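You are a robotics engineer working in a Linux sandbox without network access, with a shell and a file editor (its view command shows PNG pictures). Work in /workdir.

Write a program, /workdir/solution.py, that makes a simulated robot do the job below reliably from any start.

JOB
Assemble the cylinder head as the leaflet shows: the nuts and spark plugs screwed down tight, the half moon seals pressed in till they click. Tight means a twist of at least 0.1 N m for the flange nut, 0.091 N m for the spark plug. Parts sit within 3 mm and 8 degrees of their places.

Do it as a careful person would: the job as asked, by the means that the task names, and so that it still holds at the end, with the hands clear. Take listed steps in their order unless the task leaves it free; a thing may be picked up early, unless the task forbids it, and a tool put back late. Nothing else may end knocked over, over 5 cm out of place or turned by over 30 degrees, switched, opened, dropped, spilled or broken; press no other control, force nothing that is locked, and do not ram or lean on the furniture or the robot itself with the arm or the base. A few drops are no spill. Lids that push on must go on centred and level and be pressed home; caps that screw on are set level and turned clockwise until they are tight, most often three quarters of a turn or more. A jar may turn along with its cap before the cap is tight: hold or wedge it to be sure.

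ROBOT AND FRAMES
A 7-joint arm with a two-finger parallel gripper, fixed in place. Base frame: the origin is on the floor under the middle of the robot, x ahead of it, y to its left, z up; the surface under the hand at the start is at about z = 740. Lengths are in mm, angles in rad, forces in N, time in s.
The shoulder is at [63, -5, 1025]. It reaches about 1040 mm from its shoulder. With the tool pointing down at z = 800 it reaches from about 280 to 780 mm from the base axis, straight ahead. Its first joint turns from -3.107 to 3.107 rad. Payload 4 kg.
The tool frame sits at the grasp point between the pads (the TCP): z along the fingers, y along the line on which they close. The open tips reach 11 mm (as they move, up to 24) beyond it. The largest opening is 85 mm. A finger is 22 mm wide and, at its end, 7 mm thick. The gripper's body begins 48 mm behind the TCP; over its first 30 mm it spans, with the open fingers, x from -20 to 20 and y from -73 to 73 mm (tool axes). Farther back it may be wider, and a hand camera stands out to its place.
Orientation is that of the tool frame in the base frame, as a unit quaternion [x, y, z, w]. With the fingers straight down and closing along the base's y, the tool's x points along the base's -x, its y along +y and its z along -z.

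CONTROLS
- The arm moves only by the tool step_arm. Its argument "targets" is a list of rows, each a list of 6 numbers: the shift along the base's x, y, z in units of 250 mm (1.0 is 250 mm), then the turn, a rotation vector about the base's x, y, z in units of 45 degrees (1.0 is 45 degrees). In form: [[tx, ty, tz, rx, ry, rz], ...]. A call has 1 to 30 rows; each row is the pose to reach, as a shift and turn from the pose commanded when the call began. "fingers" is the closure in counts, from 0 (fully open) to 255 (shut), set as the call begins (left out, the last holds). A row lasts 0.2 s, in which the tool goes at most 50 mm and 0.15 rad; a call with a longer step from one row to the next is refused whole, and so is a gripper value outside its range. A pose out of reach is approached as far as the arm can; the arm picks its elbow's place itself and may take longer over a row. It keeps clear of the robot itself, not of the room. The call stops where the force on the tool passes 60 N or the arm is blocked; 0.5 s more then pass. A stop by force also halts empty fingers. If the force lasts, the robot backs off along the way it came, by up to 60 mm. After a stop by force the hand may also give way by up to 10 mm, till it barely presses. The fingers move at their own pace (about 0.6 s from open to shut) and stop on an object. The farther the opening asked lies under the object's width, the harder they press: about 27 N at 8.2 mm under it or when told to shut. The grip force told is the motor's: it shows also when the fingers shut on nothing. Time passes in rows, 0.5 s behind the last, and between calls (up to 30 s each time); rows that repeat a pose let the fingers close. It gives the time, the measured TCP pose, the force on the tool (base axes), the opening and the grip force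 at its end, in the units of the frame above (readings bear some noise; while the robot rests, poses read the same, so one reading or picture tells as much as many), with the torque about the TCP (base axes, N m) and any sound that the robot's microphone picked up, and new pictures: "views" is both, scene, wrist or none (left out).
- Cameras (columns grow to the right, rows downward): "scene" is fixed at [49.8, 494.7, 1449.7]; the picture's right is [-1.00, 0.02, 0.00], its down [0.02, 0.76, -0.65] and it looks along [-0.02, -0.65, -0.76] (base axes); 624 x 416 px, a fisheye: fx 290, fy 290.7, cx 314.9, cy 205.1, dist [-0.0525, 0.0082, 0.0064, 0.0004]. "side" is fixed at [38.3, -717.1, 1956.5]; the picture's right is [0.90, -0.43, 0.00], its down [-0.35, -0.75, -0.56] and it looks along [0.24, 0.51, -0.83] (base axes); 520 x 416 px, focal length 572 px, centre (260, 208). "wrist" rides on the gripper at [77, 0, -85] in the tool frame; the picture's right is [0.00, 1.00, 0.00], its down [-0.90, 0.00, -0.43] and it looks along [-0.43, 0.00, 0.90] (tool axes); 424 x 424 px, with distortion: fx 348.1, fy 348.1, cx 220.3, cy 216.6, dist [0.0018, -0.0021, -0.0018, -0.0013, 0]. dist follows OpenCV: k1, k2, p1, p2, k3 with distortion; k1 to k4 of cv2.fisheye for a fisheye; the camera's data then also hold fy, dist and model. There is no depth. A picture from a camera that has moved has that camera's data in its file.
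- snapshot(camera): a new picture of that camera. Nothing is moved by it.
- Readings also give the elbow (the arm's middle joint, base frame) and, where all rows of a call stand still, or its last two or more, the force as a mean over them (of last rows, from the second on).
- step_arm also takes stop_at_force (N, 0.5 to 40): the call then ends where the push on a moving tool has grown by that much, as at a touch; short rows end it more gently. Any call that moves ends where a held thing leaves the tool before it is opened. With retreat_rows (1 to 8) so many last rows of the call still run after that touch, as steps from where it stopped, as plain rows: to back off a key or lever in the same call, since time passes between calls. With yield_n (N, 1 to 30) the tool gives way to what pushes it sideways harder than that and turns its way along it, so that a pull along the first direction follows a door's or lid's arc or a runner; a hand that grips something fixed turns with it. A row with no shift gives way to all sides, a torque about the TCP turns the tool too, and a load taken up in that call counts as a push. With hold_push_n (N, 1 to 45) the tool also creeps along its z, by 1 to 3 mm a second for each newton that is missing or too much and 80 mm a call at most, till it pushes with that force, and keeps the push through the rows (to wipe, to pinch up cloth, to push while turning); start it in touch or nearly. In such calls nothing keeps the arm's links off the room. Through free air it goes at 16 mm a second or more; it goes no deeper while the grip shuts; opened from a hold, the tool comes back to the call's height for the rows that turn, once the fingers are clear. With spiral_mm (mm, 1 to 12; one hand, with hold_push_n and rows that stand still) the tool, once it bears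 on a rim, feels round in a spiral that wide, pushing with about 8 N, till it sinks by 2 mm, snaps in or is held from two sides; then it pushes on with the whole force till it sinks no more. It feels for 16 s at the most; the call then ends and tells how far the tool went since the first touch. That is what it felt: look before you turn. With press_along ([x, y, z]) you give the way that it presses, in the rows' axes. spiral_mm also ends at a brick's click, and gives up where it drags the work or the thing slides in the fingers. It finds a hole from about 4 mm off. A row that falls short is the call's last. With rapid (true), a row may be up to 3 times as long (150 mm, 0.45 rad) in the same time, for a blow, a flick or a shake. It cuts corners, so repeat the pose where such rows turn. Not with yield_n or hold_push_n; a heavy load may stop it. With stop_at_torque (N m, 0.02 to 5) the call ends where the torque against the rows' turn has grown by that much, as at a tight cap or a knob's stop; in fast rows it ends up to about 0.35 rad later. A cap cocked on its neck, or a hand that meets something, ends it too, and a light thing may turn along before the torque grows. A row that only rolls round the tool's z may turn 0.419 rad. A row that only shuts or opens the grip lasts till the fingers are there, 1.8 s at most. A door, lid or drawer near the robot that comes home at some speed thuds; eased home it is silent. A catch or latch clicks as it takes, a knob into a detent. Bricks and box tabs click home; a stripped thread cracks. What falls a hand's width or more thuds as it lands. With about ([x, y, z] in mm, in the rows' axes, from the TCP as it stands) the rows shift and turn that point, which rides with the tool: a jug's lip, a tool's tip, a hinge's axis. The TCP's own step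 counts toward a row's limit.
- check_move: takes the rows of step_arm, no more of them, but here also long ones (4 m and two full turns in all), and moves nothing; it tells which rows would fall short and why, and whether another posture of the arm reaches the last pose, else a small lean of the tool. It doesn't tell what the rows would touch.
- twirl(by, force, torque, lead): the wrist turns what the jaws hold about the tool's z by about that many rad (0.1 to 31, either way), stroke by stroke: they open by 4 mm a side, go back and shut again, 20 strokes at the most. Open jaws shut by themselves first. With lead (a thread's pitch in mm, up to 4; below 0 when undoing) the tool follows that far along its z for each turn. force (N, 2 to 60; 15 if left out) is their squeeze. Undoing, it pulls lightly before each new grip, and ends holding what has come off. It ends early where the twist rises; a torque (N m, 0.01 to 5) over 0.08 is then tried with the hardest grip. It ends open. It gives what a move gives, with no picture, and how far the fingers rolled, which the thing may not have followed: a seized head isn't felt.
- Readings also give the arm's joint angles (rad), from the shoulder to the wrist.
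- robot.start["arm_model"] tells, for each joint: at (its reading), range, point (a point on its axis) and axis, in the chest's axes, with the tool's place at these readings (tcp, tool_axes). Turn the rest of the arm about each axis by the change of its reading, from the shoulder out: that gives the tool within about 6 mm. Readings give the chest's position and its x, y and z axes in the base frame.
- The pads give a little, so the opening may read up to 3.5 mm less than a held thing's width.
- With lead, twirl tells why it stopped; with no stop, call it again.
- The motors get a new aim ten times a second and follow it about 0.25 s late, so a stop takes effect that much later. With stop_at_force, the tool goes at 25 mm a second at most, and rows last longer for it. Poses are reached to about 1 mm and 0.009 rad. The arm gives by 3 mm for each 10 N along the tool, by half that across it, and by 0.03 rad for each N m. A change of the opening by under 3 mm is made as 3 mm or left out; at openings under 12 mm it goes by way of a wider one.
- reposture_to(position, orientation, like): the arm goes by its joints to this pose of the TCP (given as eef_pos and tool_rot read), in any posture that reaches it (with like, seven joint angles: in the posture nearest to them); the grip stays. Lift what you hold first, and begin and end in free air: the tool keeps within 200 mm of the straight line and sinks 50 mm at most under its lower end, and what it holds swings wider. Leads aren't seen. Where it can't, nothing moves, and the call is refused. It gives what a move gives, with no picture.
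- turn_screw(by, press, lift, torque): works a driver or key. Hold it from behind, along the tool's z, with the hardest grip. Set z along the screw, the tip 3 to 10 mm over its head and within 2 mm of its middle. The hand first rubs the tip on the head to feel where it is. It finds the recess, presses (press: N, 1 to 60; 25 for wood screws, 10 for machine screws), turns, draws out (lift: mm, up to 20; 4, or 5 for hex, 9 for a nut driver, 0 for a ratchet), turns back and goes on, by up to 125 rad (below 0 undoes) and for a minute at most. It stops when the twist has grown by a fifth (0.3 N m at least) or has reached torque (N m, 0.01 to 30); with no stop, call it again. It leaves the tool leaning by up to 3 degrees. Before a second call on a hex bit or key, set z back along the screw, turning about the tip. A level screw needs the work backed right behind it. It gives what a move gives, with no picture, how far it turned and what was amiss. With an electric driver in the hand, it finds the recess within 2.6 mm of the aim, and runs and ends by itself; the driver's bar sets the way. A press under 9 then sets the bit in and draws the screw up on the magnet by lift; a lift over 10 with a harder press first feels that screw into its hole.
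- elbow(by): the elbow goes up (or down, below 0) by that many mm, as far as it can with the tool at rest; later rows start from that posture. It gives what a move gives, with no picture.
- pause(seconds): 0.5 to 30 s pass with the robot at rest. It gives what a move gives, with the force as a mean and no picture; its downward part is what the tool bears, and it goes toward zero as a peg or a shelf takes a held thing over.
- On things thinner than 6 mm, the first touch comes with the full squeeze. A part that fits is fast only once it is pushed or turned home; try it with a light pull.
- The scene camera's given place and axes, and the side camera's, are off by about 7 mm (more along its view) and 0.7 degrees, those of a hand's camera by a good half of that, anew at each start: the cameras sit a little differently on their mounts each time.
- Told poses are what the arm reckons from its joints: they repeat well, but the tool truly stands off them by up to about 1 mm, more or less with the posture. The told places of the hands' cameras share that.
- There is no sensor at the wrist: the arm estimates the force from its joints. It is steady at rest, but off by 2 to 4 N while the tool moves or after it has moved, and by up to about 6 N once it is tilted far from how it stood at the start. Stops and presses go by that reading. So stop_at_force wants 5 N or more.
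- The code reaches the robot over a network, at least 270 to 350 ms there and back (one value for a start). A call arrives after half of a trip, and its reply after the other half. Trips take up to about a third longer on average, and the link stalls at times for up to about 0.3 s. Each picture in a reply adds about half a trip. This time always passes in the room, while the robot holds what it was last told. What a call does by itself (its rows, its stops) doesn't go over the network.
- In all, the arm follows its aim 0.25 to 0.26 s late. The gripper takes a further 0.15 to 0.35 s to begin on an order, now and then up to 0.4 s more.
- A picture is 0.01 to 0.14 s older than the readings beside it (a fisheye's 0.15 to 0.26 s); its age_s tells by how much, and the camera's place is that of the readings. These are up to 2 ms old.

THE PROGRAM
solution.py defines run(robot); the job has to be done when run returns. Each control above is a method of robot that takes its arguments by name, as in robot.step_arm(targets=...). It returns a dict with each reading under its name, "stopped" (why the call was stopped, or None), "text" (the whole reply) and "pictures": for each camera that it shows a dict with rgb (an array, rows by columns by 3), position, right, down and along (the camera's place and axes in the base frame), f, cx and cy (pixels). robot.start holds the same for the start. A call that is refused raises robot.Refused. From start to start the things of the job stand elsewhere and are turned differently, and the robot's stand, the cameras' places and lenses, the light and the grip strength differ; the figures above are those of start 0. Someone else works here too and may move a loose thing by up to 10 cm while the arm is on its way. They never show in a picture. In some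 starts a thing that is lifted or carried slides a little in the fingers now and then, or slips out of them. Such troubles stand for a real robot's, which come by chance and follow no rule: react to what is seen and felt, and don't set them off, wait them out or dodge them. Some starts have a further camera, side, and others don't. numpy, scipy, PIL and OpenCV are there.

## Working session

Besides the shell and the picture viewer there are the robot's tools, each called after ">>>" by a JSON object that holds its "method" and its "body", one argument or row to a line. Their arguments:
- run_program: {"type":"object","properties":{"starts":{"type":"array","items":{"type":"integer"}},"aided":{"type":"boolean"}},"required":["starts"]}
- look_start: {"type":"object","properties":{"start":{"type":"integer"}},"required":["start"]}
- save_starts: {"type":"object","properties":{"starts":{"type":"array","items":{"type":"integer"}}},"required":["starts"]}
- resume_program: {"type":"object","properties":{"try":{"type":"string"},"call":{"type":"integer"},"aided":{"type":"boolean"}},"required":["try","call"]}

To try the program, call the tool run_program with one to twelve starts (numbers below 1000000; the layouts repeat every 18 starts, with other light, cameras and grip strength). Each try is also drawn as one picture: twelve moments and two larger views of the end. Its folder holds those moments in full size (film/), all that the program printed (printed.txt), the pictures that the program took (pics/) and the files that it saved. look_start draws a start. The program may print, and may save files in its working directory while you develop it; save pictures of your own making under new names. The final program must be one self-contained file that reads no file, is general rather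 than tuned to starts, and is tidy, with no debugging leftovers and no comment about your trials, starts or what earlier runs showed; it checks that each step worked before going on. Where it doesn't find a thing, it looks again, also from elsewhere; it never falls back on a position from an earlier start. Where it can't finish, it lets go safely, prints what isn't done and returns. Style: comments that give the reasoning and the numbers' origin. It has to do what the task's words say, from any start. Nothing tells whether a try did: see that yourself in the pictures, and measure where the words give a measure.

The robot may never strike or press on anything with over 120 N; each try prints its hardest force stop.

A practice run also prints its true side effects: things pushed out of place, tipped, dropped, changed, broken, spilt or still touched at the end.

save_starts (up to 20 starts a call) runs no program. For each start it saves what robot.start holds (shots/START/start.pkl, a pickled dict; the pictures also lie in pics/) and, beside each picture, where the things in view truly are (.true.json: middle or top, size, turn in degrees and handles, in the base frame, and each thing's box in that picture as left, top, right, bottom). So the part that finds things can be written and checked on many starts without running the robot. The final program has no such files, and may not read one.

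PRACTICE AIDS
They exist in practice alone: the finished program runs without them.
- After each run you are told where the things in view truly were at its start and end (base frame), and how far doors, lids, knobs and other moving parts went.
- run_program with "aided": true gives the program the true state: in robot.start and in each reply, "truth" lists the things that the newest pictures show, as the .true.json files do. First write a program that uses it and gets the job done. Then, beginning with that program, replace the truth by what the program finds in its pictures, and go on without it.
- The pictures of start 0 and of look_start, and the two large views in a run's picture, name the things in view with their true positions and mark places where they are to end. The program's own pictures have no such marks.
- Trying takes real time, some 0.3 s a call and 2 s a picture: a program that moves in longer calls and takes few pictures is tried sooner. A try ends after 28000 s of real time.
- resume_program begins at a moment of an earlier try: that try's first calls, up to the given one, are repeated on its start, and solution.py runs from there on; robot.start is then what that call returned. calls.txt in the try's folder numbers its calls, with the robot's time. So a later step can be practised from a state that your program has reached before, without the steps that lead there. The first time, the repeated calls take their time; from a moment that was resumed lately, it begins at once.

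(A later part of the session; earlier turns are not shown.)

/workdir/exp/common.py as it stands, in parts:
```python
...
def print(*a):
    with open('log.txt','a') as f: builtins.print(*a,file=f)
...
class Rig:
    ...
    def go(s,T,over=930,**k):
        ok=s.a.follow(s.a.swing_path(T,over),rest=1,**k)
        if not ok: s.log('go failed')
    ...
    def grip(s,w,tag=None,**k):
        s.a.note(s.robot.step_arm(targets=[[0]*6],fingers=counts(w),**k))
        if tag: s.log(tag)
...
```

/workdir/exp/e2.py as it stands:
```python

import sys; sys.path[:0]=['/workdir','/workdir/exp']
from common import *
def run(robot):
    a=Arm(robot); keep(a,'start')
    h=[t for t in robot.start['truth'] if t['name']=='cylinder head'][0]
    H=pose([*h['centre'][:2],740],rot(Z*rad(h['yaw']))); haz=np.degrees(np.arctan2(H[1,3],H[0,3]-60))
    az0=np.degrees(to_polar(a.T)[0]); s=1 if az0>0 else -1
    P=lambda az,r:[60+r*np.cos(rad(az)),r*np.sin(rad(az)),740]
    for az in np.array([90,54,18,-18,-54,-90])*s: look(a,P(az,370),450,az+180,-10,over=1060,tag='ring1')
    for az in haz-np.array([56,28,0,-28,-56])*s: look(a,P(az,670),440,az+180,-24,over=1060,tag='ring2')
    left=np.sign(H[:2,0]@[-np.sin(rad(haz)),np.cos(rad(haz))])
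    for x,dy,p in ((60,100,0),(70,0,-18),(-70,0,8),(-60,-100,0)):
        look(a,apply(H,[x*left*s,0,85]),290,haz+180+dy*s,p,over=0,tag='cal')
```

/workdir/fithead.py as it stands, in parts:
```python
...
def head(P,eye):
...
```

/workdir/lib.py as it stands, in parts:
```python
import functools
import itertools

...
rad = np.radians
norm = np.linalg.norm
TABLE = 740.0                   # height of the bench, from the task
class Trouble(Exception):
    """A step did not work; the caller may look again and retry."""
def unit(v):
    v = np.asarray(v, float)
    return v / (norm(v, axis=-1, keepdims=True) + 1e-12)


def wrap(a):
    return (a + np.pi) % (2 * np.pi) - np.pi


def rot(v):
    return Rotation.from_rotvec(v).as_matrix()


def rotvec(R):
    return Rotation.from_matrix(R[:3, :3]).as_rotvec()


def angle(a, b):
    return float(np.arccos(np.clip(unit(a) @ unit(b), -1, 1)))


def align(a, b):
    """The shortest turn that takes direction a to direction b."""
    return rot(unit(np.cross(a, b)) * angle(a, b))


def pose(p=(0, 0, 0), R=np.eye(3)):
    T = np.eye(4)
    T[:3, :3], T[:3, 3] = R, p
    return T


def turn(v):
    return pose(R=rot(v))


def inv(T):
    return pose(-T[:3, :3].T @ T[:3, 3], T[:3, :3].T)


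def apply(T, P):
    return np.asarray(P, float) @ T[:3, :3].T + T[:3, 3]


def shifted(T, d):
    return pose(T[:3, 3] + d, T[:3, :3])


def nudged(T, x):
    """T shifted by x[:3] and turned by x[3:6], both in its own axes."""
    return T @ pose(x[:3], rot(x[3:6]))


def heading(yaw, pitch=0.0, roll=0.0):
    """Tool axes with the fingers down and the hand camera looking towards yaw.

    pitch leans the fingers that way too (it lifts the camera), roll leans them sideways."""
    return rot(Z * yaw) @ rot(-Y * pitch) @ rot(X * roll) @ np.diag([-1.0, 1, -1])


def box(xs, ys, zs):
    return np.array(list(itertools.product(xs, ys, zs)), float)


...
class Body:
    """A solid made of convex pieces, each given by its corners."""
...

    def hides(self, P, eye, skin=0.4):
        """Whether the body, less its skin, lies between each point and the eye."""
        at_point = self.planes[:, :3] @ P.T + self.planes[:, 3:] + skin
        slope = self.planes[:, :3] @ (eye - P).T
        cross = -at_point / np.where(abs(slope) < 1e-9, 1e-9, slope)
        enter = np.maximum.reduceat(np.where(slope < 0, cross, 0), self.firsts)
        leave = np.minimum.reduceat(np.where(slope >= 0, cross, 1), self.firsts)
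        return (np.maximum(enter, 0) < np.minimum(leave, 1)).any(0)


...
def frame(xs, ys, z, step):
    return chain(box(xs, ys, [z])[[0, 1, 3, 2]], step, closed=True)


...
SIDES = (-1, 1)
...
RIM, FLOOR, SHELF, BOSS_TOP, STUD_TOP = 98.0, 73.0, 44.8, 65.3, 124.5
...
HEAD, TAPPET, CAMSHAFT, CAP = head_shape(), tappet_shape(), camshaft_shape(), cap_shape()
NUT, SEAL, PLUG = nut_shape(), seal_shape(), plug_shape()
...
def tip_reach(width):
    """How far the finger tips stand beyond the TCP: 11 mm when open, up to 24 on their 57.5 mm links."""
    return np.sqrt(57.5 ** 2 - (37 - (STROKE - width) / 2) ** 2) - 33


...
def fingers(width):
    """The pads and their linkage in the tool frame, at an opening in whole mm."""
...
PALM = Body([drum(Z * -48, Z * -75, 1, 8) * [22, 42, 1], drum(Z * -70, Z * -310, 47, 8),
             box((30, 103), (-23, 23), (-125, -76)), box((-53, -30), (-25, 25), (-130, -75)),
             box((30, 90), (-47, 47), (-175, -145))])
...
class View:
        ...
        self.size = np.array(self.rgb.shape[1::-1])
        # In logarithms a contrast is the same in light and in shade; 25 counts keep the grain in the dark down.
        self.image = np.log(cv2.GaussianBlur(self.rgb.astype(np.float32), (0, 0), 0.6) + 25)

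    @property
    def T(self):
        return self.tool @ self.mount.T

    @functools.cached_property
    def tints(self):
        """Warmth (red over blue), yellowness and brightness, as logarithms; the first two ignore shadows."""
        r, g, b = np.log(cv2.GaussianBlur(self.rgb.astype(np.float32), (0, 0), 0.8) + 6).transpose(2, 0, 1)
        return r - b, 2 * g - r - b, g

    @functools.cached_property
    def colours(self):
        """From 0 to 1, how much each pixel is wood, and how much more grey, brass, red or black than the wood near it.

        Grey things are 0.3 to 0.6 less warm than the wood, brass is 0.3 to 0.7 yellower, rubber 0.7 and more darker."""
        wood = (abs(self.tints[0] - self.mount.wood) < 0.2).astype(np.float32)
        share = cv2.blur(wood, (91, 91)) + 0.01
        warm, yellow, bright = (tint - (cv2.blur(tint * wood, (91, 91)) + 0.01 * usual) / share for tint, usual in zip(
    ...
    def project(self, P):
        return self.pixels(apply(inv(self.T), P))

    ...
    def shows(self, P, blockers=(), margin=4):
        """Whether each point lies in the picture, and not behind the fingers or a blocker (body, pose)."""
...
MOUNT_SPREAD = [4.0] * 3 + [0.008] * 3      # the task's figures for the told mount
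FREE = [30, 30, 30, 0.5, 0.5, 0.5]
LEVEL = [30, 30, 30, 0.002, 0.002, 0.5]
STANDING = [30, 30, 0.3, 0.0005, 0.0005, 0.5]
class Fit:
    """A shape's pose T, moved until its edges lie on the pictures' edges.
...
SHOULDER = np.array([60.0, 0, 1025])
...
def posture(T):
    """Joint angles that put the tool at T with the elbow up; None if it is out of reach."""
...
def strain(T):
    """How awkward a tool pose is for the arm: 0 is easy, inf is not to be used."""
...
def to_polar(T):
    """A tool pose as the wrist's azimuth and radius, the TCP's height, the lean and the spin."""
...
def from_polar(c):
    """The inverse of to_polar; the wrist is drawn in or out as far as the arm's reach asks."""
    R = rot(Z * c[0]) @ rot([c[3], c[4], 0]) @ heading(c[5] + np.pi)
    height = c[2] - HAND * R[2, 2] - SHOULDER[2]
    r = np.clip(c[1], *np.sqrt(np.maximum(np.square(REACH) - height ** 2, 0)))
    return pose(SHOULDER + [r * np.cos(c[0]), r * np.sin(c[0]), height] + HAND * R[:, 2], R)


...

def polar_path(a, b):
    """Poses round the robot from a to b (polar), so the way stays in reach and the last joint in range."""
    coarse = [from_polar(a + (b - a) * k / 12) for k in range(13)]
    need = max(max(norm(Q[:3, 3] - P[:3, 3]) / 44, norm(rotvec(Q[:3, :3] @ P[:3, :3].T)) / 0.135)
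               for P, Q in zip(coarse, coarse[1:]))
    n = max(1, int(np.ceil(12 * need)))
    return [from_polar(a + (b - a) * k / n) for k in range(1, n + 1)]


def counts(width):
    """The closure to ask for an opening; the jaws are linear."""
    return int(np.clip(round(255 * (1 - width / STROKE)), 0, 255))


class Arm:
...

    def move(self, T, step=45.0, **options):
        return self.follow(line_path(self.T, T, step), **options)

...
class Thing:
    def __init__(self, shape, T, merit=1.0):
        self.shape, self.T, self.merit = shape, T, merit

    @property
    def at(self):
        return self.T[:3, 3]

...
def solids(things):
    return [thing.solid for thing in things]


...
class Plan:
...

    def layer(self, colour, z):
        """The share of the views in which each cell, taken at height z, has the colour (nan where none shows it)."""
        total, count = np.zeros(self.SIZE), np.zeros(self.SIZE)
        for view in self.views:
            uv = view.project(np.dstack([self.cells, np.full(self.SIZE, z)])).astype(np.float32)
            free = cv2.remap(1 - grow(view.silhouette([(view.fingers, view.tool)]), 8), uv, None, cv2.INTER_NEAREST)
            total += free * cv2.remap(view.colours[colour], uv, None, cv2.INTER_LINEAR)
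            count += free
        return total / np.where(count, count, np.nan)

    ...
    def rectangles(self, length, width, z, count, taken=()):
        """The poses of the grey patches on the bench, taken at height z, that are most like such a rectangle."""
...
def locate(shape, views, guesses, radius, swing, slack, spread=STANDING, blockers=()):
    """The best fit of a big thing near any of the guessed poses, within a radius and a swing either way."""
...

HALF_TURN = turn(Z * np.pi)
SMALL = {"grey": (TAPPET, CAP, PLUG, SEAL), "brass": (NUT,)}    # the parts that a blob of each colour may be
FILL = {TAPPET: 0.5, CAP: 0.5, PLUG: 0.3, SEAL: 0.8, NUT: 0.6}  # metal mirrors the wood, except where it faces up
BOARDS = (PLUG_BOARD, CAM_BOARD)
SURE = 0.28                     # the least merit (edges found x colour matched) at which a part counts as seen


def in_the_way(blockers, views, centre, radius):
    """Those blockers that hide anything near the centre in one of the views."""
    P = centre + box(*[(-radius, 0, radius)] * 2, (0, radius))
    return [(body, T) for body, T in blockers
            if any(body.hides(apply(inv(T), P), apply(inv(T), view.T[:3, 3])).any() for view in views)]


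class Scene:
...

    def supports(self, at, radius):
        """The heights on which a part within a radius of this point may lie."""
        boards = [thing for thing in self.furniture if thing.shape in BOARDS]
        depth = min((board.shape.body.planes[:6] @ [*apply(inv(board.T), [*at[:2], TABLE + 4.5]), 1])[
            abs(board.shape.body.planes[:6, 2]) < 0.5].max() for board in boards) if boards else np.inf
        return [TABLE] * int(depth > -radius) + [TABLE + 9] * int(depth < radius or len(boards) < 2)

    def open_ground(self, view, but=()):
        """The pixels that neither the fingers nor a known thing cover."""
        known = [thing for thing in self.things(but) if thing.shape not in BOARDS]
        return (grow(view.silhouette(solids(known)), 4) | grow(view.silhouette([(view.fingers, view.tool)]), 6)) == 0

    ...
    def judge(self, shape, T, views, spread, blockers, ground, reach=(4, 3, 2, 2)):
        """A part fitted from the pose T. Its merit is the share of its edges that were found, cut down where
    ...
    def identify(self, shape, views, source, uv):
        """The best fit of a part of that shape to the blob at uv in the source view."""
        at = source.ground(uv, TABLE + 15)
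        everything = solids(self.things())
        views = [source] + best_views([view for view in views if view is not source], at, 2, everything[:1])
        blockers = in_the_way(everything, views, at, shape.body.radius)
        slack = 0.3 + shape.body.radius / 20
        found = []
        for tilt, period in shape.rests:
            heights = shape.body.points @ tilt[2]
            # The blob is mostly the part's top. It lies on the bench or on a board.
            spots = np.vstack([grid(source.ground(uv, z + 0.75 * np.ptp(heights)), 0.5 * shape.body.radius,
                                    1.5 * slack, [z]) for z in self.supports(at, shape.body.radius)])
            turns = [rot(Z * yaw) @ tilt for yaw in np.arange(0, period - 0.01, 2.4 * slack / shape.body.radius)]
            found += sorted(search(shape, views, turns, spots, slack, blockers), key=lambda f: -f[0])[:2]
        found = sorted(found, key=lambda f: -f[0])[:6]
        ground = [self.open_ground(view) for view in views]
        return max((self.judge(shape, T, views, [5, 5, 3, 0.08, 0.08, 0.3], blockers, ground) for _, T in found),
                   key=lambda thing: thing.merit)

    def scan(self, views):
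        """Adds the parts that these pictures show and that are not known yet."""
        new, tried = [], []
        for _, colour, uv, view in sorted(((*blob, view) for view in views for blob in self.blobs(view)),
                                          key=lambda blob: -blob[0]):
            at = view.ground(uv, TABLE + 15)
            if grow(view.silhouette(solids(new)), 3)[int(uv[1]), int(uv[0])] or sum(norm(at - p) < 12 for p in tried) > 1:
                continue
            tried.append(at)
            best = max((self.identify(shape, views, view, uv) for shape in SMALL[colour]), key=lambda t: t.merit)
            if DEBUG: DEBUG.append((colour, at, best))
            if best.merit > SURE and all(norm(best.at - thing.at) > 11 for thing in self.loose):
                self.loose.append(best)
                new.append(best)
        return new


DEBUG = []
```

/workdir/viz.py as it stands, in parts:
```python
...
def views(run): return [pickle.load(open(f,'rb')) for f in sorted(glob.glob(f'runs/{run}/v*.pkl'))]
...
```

View /workdir/tmp/m0.png

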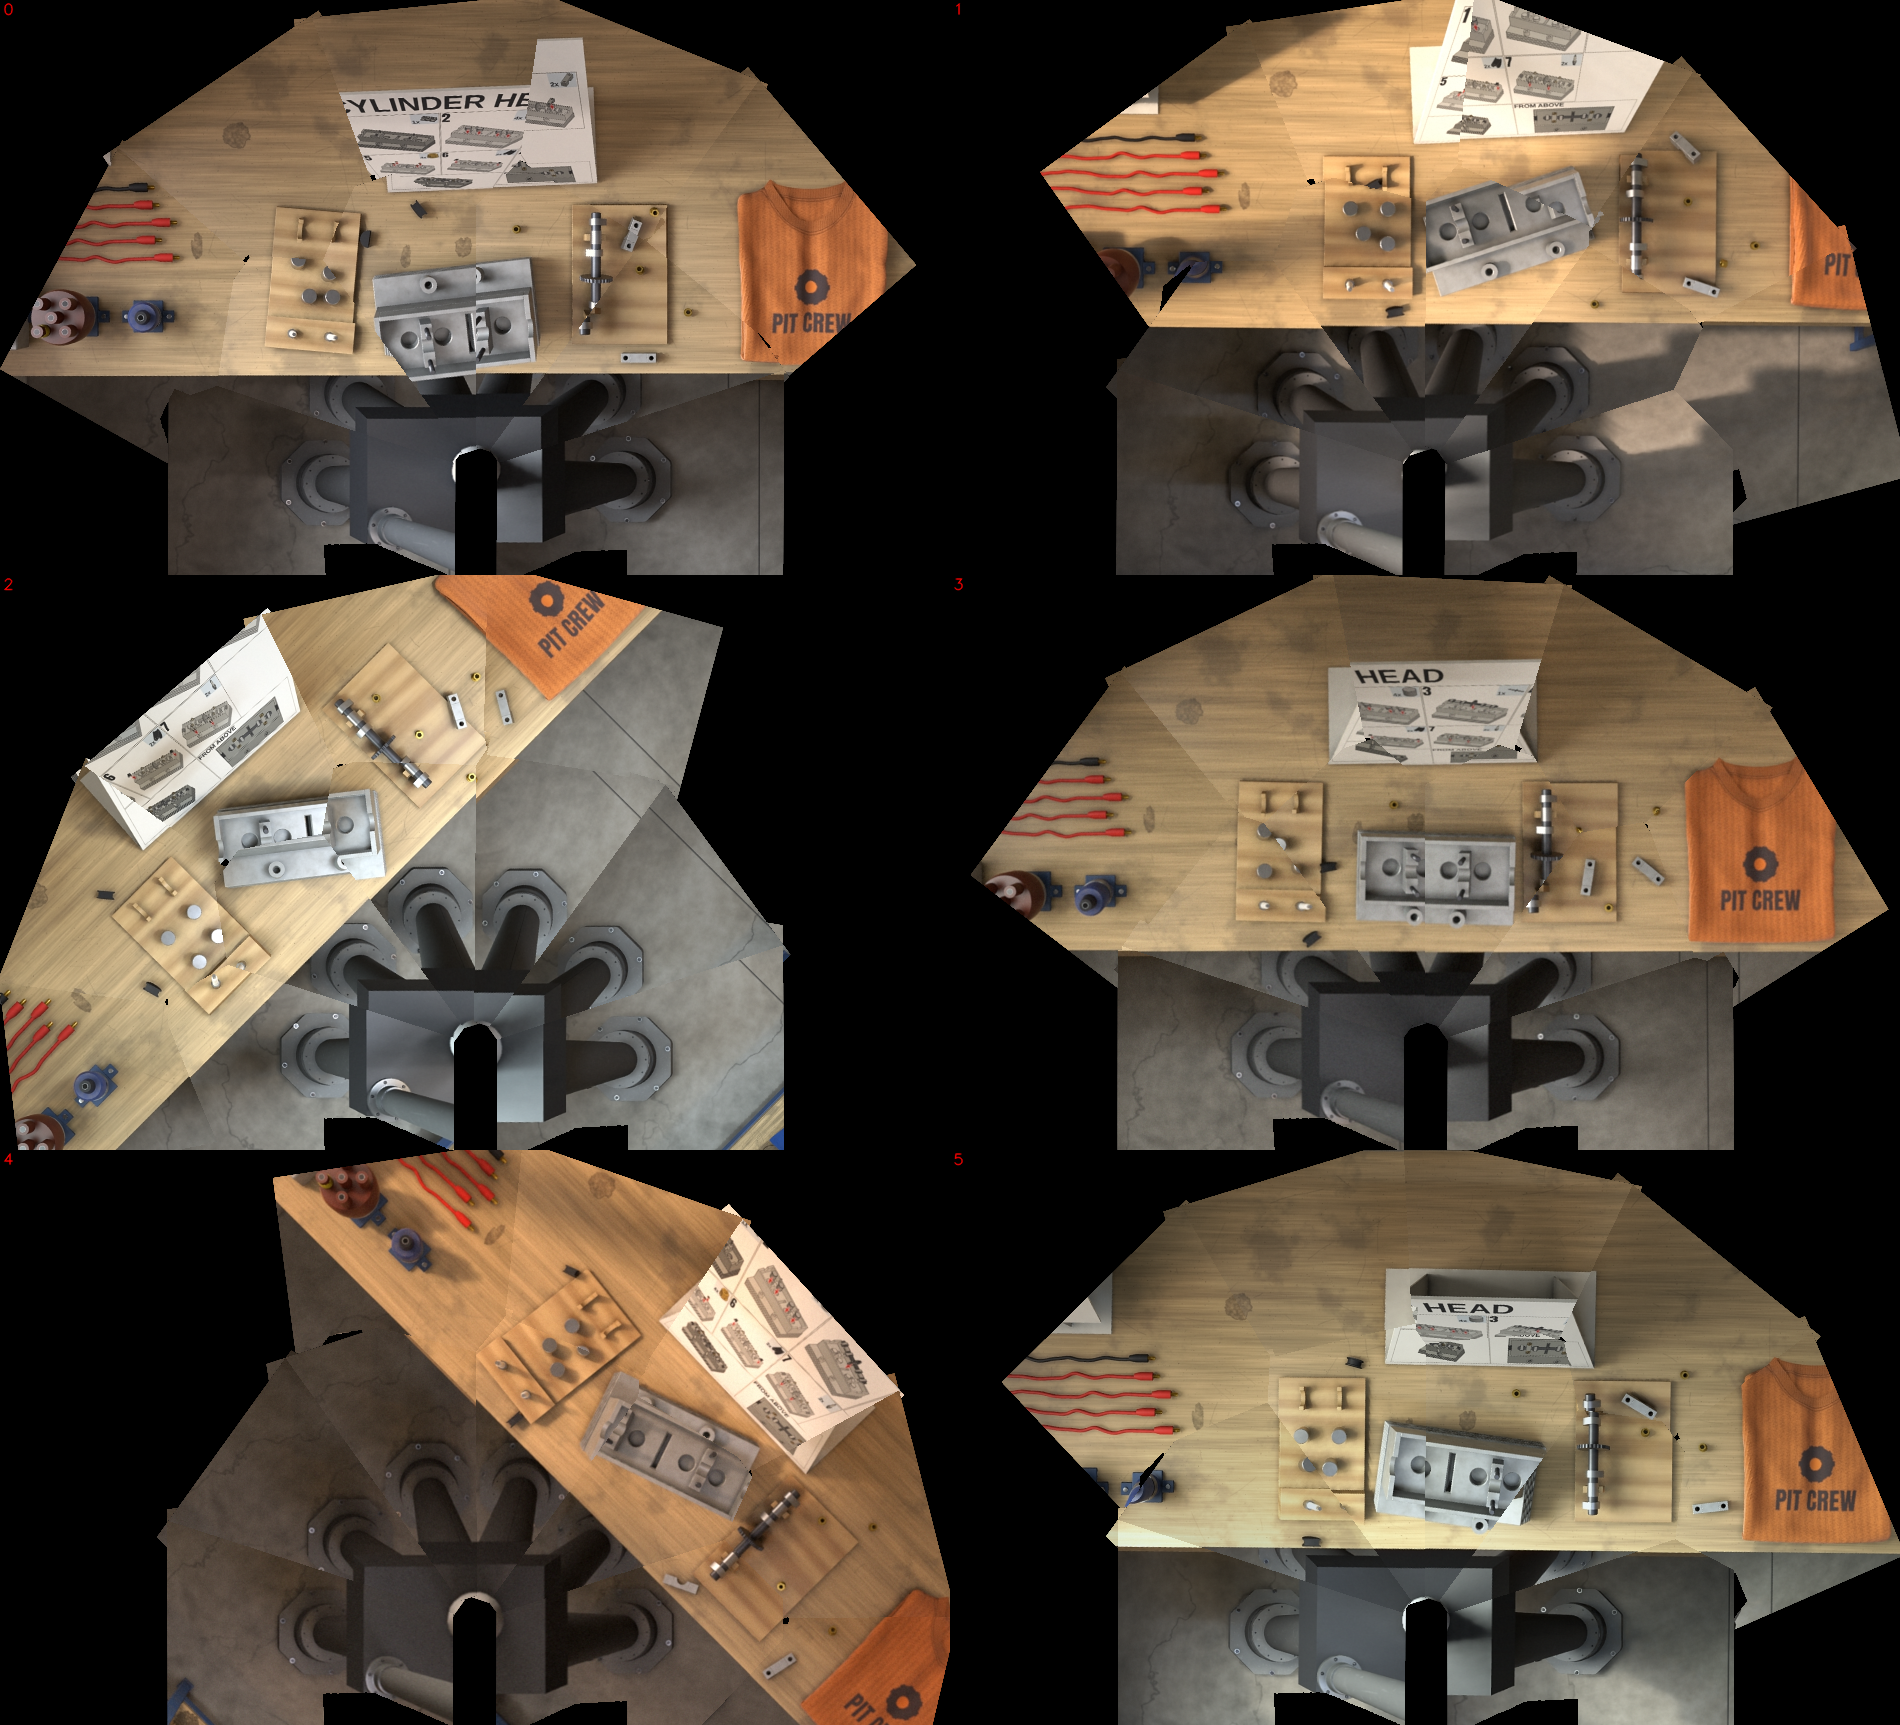

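```bash
cd /workdir && python - <<'E'
import re
s=open('src/a_geom.py').read()
s=s.replace("import functools\n","import collections\nimport functools\n")
s=s.replace('''def nudged(T, x):''','''def backed(T, d):
    """A tool pose drawn back by d along its fingers."""
    return shifted(T, -d * T[:3, 2])


def nudged(T, x):''')
s=s.replace('''    def hides(self''','''    def lowest(self, T):
        """The height of the body's lowest point at the pose T."""
        return (self.points @ T[2, :3]).min() + T[2, 3]

    def hides(self''')
open('src/a_geom.py','w').write(s)

s=open('src/d_arm.py').read()
a=s.index('def polar_path'); b=s.index('def counts')
s=s[:a]+'''def polar_path(a, b, step):
    """Poses from a to b (polar), so that the way stays in reach and the last joint in range.

    The wrist takes the chord, which keeps a carried part over the bench, but stays 230 mm off the shoulder."""
    def between(t):
        c, swing = a + (b - a) * t, np.clip(abs(b[0] - a[0]), 0.01, 3.0)
        chord = np.sin(swing) / (np.sin((1 - t) * swing) / a[1] + np.sin(t * swing) / b[1])
        c[1] = max(chord, min(a[1], b[1], 230))
        return from_polar(c)

    fine = [between(t) for t in np.linspace(0, 1, 25)]
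    rows = np.cumsum([0] + [max(norm(Q[:3, 3] - P[:3, 3]) / step, norm(rotvec(Q @ P.T)) / 0.135)
                            for P, Q in zip(fine, fine[1:])])
    marks = np.linspace(0, rows[-1], int(rows[-1]) + 2)[1:]
    return [between(t) for t in np.interp(marks, rows, np.linspace(0, 1, 25))]


'''.replace("rotvec(Q @ P.T)","rotvec(Q @ inv(P))")+s[b:]
a=s.index('    def move(self')
s=s[:a]+'''    def legs(self, T, over, step):
        """The way to T as three paths: up to the height over, across, and down."""
        a, b, q = to_polar(self.T), to_polar(T), posture(T)
        a[5] = self.joints[6] + wrap(a[5] - self.joints[6])
        if q is not None:
            b[5] = q[6] + wrap(b[5] - q[6])
        up, down = a.copy(), b.copy()
        up[2], down[2] = max(a[2], over), max(b[2], over)
        return [polar_path(c, d, step) if norm(c - d) > 0.5 or c is up else []
                for c, d in ((a, up), (up, down), (down, b))]


'''
open('src/d_arm.py','w').write(s)

s=open('src/e_scene.py').read()
s=s.replace("            if DEBUG: DEBUG.append((colour, at, best))\n","").replace("\n\nDEBUG = []","")
a=s.index('    def supports'); b=s.index('    def open_ground')
s=s[:a]+'''    def supports(self, at, radius):
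        """The heights on which a part within a radius of this point may lie: the bench, or a board (9 mm)."""
        depths = []
        for board in self.furniture:
            if board.shape in BOARDS:
                slab, p = board.shape.body.pieces[0][:, :2], apply(inv(board.T), at)[:2]
                depths.append(min(*(p - slab.min(0)), *(slab.max(0) - p)))
        depth = max(depths, default=-np.inf)
        return [TABLE] * int(depth < radius) + [TABLE + 9] * int(depth > -radius or len(depths) < 2)

'''+s[b:]
s=s.replace('''    def __init__(self, shape, T, merit=1.0):
        self.shape, self.T, self.merit = shape, T, merit
''','''    """A shape at a pose; merit (0 to 1) tells how well the pictures bore it out."""

    def __init__(self, shape, T, merit=1.0):
        self.shape, self.T, self.merit = shape, T, merit
''')
s=s.replace('''    def layer(self, colour, z):''','''    @functools.cached_property
    def bare(self):
        """The share of bare wood in the 100 mm round each cell."""
        return cv2.blur(np.nan_to_num(self.layer("wood", TABLE)), (25, 25))

    def layer(self, colour, z):''')
s=s.replace('''HALF_TURN = turn(Z * np.pi)
''','''HALF_TURN = turn(Z * np.pi)


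def find_head(plan):
    """The head's pose, or None. From above it is a grey patch whose middle lies 23.5 mm off the camshaft."""
    guesses = [T @ side @ pose(Y * 23.5) for T in plan.rectangles(316, 150, TABLE + 70, 3)
               for side in (np.eye(4), HALF_TURN)]
    fit = locate(HEAD, plan.views, guesses, 30, 0.15, 4)
    return fit.T if fit and fit.match > 0.45 else None


''')
s=s.rstrip('\n')+'''

    def review(self, views, part):
        """Brings the bench up to date from close pictures of a part. Returns what lies in its place, if anything."""
        self.loose.remove(part)
        for thing in self.furniture + self.loose:
            blockers = in_the_way(solids(self.things([thing]) + [part]), views, thing.at, thing.shape.body.radius)
            if thing.shape in BOARDS:
                thing.T = Fit(thing.shape, thing.T, views, [1.5, 1.5, 0.1, 1e-4, 1e-4, 0.01], blockers=blockers).T
            elif thing.shape in FILL and all(view.shows(apply(thing.T, thing.shape.body.points), blockers).mean() > 0.7
                                             for view in views):
                ground = [self.open_ground(view, [thing]) for view in views]
                seen = self.judge(thing.shape, thing.T, views, LYING, blockers, ground, (8, 5, 3, 2, 2))
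                if seen.merit > SURE:
                    thing.T, thing.merit = seen.T, seen.merit
                elif seen.merit < 0.08:
                    self.loose.remove(thing)
        found = self.recognise(views, part)
        if found:
            self.loose.append(found)
        self.scan(views)
        return found

    def recognise(self, views, part):
        """The part that close pictures show where this one was thought to be, or None."""
        blockers = in_the_way(solids(self.things()), views, part.at, part.shape.body.radius)
        if part.shape is CAMSHAFT:
            fit = locate(CAMSHAFT, views, [part.T], 10, 0.1, 2, [30, 30, 30, 0.02, 0.1, 0.5], blockers)
            return Thing(CAMSHAFT, fit.T, fit.match) if fit and fit.match > 0.4 else None
        ground = [self.open_ground(view) for view in views]
        top = views[0].project(part.at + Z * (part.at[2] - part.shape.body.lowest(part.T)) / 2)
        options = [self.identify(shape, views, views[0], top) for shape in SMALL.get(part.shape.colour, SMALL["grey"])]
        best = max(options + [self.judge(part.shape, part.T, views, LYING, blockers, ground, (8, 5, 3, 2, 2))],
                   key=lambda thing: thing.merit)
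        # Within the fit's own doubt about its tilt, a part that is nearly upright stands level. A seal may rock.
        if angle(best.T[:3, 2], Z) < rad(3 if best.shape is SEAL else 7):
            level = self.judge(best.shape, pose(best.at, align(best.T[:3, 2], Z) @ best.T[:3, :3]), views, LEVEL,
                               blockers, ground)
            best = level if level.merit > 0.9 * best.merit else best
        return best if best.merit > SURE else None

    def likeliest(self, shape):
        """The most credible part of a shape. The parts were laid out round the head and the boards, so what
        lies over 150 mm from all of them is more likely a bit of something else."""
        homes = [self.head] + [thing for thing in self.furniture if thing.shape in BOARDS]

        def credit(thing):
            away = min(home.shape.body.gap(apply(inv(home.T), [thing.at]))[0] for home in homes)
            return thing.merit - max(0, away - 150) / 200

        return max((thing for thing in self.loose if thing.shape is shape), key=credit, default=None)


'''
s=s.replace("[5, 5, 3, 0.08, 0.08, 0.3]","LYING")
open('src/e_scene.py','w').write(s)
s=open('src/c_vision.py').read()
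s=s.replace("FREE = [30, 30, 30, 0.5, 0.5, 0.5]\n","LYING = [5, 5, 3, 0.08, 0.08, 0.3]          # the doubts about a first guess: shift, then turn\n")
open('src/c_vision.py','w').write(s)
E
cat > src/f_plan.py <<'E'
# ---------------------------------------------------------------- planning

FAR = 40.0                      # gaps wider than this don't matter
HOVER = 45.0                    # the hand comes in along its fingers from this far back
SNUG = 1.2                      # the least room for a finger: the arm is true to about 1 mm

# jaws: the ways to pinch the part, each an axis, the width along it and a point between the pads; the first is
#       the one for fitting, with the finger tips at the height tips
# turns: how many turns about its z leave the part the same
# entry: how far above its seat the part first meets the head
Handling = collections.namedtuple("Handling", "jaws tips turns entry")
HANDLING = {
    TAPPET: Handling([(Y, 28, Z * 0)], 3, 24, 12),
    CAMSHAFT: Handling([(X, 6, Z * 20)], 12, 2, 28),
    CAP: Handling([(Y, 68, Z * 0), (X, 18, Z * 2), (Z, 18, Y * 21)], -6, 2, STUD_TOP - RIM),
    NUT: Handling([(Y, 13, Z * 1)], -2, 6, 8.5),
    SEAL: Handling([(X, 15, Z * 1), (Y, 34.8, Z * 8.2), (Z, 17.4, Z * 0)], -2, 2, 18),
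    PLUG: Handling([(Y, 10.6, Z * 10)], -2, 12, 12.8),
}
HOLDERS = {board: Body(board.body.pieces[1:]) for board in BOARDS}

# g is the part's pose in the tool frame; the jaws stand at opening before and after; cost ranks the grips.
Grip = collections.namedtuple("Grip", "g width opening cost")


def variants(shape):
    n = HANDLING[shape].turns
    return [turn(Z * 2 * np.pi * k / n) for k in range(n)]


def tool_at(tips, y, z, width):
    return pose(tips - z * tip_reach(width), np.column_stack([np.cross(y, z), y, z]))


def with_openings(shape, g, width, cost):
    """The grip with 5 mm of play on each side, and with 3 for tight places. A nut's flange is 4 mm wider."""
    return [Grip(g, width, width + play + 3 * (shape is NUT), cost + extra) for play, extra in ((10, 0), (6, 0.8))]


def fitting_grips(shape):
    """The grips from straight above the part. The camshaft's gear can be taken anywhere round its rim."""
    (axis, width, _), tips = HANDLING[shape].jaws[0], HANDLING[shape].tips
    leans = rad([0, -15, 15, -30, 30, -45, 45]) if shape is CAMSHAFT else [0]
    return [grip for S in variants(shape) for lean in leans for grip in with_openings(
        shape, inv(S @ turn(axis * lean) @ tool_at(Z * tips, axis, -Z, width)), width, 3 * abs(lean))]


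def leaning_grips(part):
    """Grips on a part as it lies, with the hand leaning about the jaws' axis. A leaning pad reaches down only
    with one corner, so the part is also tried off the pad's middle."""
    shape, grips = part.shape, []
    floor = shape.body.lowest(part.T) + 2.7         # over a nut's flange
    for (axis, width, point), S in itertools.product(HANDLING[shape].jaws, variants(shape)):
        y, p = (part.T @ S)[:3, :3] @ axis, apply(part.T @ S, point)
        if abs(y[2]) > (0.55 if HANDLING[shape].turns < 12 else 0.27):
            continue
        for side, lean, shift in itertools.product(SIDES if axis is Z else [1], rad(range(-55, 56, 11)), (-7, -4, 0, 4, 7)):
            z = rot(y * lean) @ unit(y * y[2] - Z)
            x = np.cross(y, z)
            depth = min(7, (p[2] + shift * x[2] - 11 * abs(x[2]) - (width / 2 + 10) * abs(y[2]) - floor) / -z[2])
            for d in (depth, depth - 3):
                if d > 0.5:
                    T = tool_at(p + shift * x + d * z, side * y, z, width)
                    cost = 4 / (min(d, 11 - abs(shift)) + 1) + lean ** 2 + 2 * abs(y[2]) + (axis is Z)
                    grips += with_openings(shape, inv(T) @ part.T, width, cost)
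    return grips


def clearance(things, T, width, held=None):
    """The least gap between the hand at T and the bench or the things. held is a Thing in the tool frame."""
    riders = [(fingers(min(85, round(width))), T, 0), (PALM, T, 8)]      # the palm's model is coarse
    if held:
        riders.append((held.shape.body, T @ held.T, 0))
    centres = np.array([thing.at for thing in things]).reshape(-1, 3)
    radii = np.array([thing.shape.body.radius for thing in things])
    least = FAR
    for body, A, spare in riders:
        least, back = min(least, body.lowest(A) - TABLE - spare), inv(A)
        for i in np.flatnonzero(body.gap(apply(back, centres)) - radii - spare < least):
            other, B = things[i].shape.body, back @ things[i].T
            gap = other.gap(apply(inv(B), body.points)).min()
            if gap < FAR + 20:
                least = min(least, gap - spare, body.gap(apply(B, other.points)).min() - spare)
    return least


def cheapest(options, surcharge, patience=400):
    """The (cost, option) that is cheapest with its surcharge, which is slow to work out and never below 0."""
    best = np.inf, None
    for cost, option in sorted(options, key=lambda o: o[0])[:patience]:
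        if cost >= best[0]:
            break
        best = min(best, (cost + surcharge(option), option), key=lambda o: o[0])
    return best


def looking(mount, target, distance, yaw, pitch):
    """The tool pose that has the target in the middle of the hand camera's picture."""
    R = heading(yaw, pitch)
    return pose(target - R @ (mount.T[:3, 3] + distance * mount.T[:3, 2]), R)


def azimuth(p):
    return np.arctan2(p[1] - SHOULDER[1], p[0] - SHOULDER[0])


class Planner:
    """Chooses views, grips and ways that the arm can reach and that touch nothing known."""

    def __init__(self, scene, mount):
        self.scene, self.mount = scene, mount

    def route(self, arm, T, width, held):
        """Up, across and down, as low as is clear. Nothing overhangs, so only the way across is checked. Longer
        ways pass over the head's height wherever it is, since someone may have moved it."""
        things = self.scene.things()
        hanging = max(25, apply(held.T, held.shape.body.points)[:, 2].max()) if held else 25
        heights = [TABLE + STUD_TOP + hanging + extra for extra in (25, 60, 110, 170, 240)]
        if norm(T[:3, 3] - arm.T[:3, 3]) < 120:
            heights[:0] = [0, max(T[2, 3], arm.T[2, 3]) + 20]
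        for over in heights:
            legs = arm.legs(T, over, 30 if held else 44)
            margin = min(18, clearance(things, T, width, held) - 1) if over == 0 else 18
            if all(clearance(things, P, width, held) > margin for P in legs[1]):
                # The arm cuts a corner unless the pose there is repeated.
                return [P for leg in legs for P in leg + leg[-1:]]
        raise Trouble("there is no free way")

    def vantages(self, target, distance, width, held=None, but=(), turn_by=0.0):
        """Two tool poses from which the camera sees the target, with 40 degrees between the lines of sight if it can."""
        things = self.scene.things()
        blockers = solids(self.scene.things(but))
        P = target + box(*[(-8, 8)] * 2, [6])
        options = []
        for more, yaw, pitch in itertools.product((0, 50, 110), turn_by + rad(range(0, 360, 30)),
                                                  rad([12, 0, -15, -35, -50])):
            T = looking(self.mount, target, distance + more, yaw, pitch)
            if strain(T) < np.inf:
                options.append((strain(T) + more / 60 + 0.5 * abs(pitch), T))

        def hindrance(T):
            eye = (T @ self.mount.T)[:3, 3]
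            if clearance(things, T, width, held) < 20:
                return np.inf
            return 5 * np.any([body.hides(apply(inv(B), P), apply(inv(B), eye), 1) for body, B in blockers], 0).mean()

        _, first = cheapest(options, hindrance)
        if first is None:
            raise Trouble("there is nowhere to look from")
        sight = first[:3, :3] @ self.mount.T[:3, 2]
        _, second = cheapest([(cost + 6 * max(0, 0.7 - angle(T[:3, :3] @ self.mount.T[:3, 2], sight)), T)
                              for cost, T in options], hindrance)
        return [first, second]

    def effort(self, T, grip, but=()):
        """The cost of working the jaws at T and of the way there along the fingers; inf if that won't go."""
        things = self.scene.things(but)
        cost = max(strain(T), strain(backed(T, HOVER)), strain(shifted(T, Z * 25)))
        if cost == np.inf or any(clearance(things, T, width) < SNUG for width in (grip.opening, grip.width)):
            return np.inf
        room = min(clearance(things, backed(T, d), grip.opening) for d in (3.5, 15, 30, HOVER))
        return cost + 0.4 * max(0, 6 - room) if room > SNUG else np.inf

    def placing(self, shape, seat, grip):
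        """The cost of the best way to set a part on its seat with this grip, and the seat turned that way."""
        def tool(turned):
            return self.scene.head.T @ turned @ inv(grip.g)

        return cheapest([(0, seat @ S) for S in variants(shape)], lambda turned: self.effort(tool(turned), grip))

    def direct(self, part, seat, usable):
        """The grip with which a part can go straight to its seat, or None. A nut has to be truly in line with the
        hand, which is sure only if it stood level. A plug stands in its hole, so it can be gripped anew there."""
        tilt = angle(part.T[:3, 2], Z)
        if part.shape is NUT and tilt > 0.05:
            return None
        grips = leaning_grips(part) if part.shape is PLUG and tilt > 0.6 else fitting_grips(part.shape)

        def surcharge(grip):
            cost = self.effort(part.T @ inv(grip.g), grip, [part])
            # Grips from straight above are all alike at the seat.
            return cost + self.placing(part.shape, seat, grip)[0] if cost < np.inf and grip.g[2, 2] > -0.99 else cost

        return cheapest([(grip.cost + strain(part.T @ inv(grip.g)), grip) for grip in grips if usable(grip)], surcharge)[1]

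    def restaging(self, part, usable):
        """The grip for bringing a part to a better place, and more upright if it isn't; None if there is none."""
        options = [(grip.cost + strain(part.T @ inv(grip.g)), grip) for grip in leaning_grips(part) if usable(grip)]
        return cheapest([(cost + self.laying(part.shape, grip)[0], grip) for cost, grip in options if cost < np.inf],
                        lambda grip: self.effort(part.T @ inv(grip.g), grip, [part]), 1500)[1]

    @staticmethod
    def laying(shape, grip):
        """The best lean for letting go of a part over a flat top: its cost, the lean and the TCP's height over the top."""
        leans = rad(np.arange(-58.0, 41, 2))
        ups = np.column_stack([np.sin(leans), 0 * leans, -np.cos(leans)]) * [-1, 1, 1]
        height = np.max([spare - (points @ ups.T).min(0) for points, spare in (
            (apply(grip.g, shape.body.points), 0), (fingers(round(grip.width)).points, 2.5), (PALM.points, 11))], 0)
        tilt = np.arccos(np.clip(ups @ grip.g[:3, 2], -1, 1))
        costs = 3 * tilt + 0.15 * (height + ups @ grip.g[:3, 3]) + leans ** 2
        i = costs.argmin()
        return costs[i], leans[i], height[i]

    def free_spots(self):
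        """Flat, bare places in easy reach, well away from the bench's edge and from all things: (cost, point)."""
        scene, plan = self.scene, self.scene.plan
        cells, bare = plan.cells[::6, ::6].reshape(-1, 2), plan.bare[::6, ::6].ravel()
        P = np.c_[cells, np.full(len(cells), TABLE + 12)]
        room = np.min([HOLDERS.get(thing.shape, thing.shape.body).gap(apply(inv(thing.T), P))
                       for thing in scene.things()], 0)
        r, inside, away = norm(cells - SHOULDER[:2], axis=1), plan.inside(cells), norm(P - scene.head.at, axis=1)
        costs = (abs(r - 460) / 120 + np.maximum(0, 130 - inside) / 40 + np.maximum(0, 80 - room) / 15
                 + 3 * (1 - bare) + away / 400)
        spots = []
        for i in np.flatnonzero((room > 35) & (inside > 50) & (bare > 0.55) & (r > 300) & (r < 640) & (away < 520)):
            heights = scene.supports(P[i], 38)
            if len(heights) == 1:
                spots.append((costs[i], np.array([*cells[i], heights[0]])))
        return sorted(spots, key=lambda spot: spot[0])[:25]

    def putting_down(self, shape, grip):
        """The tool pose in which to let go of a held part. If it won't come to stand upright, it is turned so that
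        the hand can right it next by leaning sideways, where the arm has most play."""
        _, lean, height = self.laying(shape, grip)
        options = []
        for (cost, spot), yaw in itertools.product(self.free_spots(), rad(range(0, 360, 30))):
            R = heading(yaw + azimuth(spot), lean)
            T = pose(spot + Z * height - (R @ grip.g[:3, 3]) * [1, 1, 0], R)
            askew = abs(R @ grip.g[:3, 2] @ rot(Z * azimuth(spot))[:, 0])
            options.append((cost + strain(T) + 3 * askew * (R[2] @ grip.g[:3, 2] < 0.8), T))
        return cheapest(options, lambda T: self.effort(T, grip))[1]


E
python - <<'E'
import sys; sys.path.insert(0,'/workdir')
import os; os.chdir('/workdir'); os.system('python build.py exp/e2.py')
from lib import *
for l in (-.5,.3): print(heading(0,l)[2], [-np.sin(l),0,-np.cos(l)])
print(len(fingers(20).points),len(PALM.points),len(HEAD.body.points),len(HEAD.body.planes))
E
```

```text
[ 0.47942554  0.         -0.87758256] [np.float64(0.479425538604203), 0, np.float64(-0.8775825618903728)]
[-0.29552021  0.         -0.95533649] [np.float64(-0.29552020666133955), 0, np.float64(-0.955336489125606)]
304 428 1130 148
```

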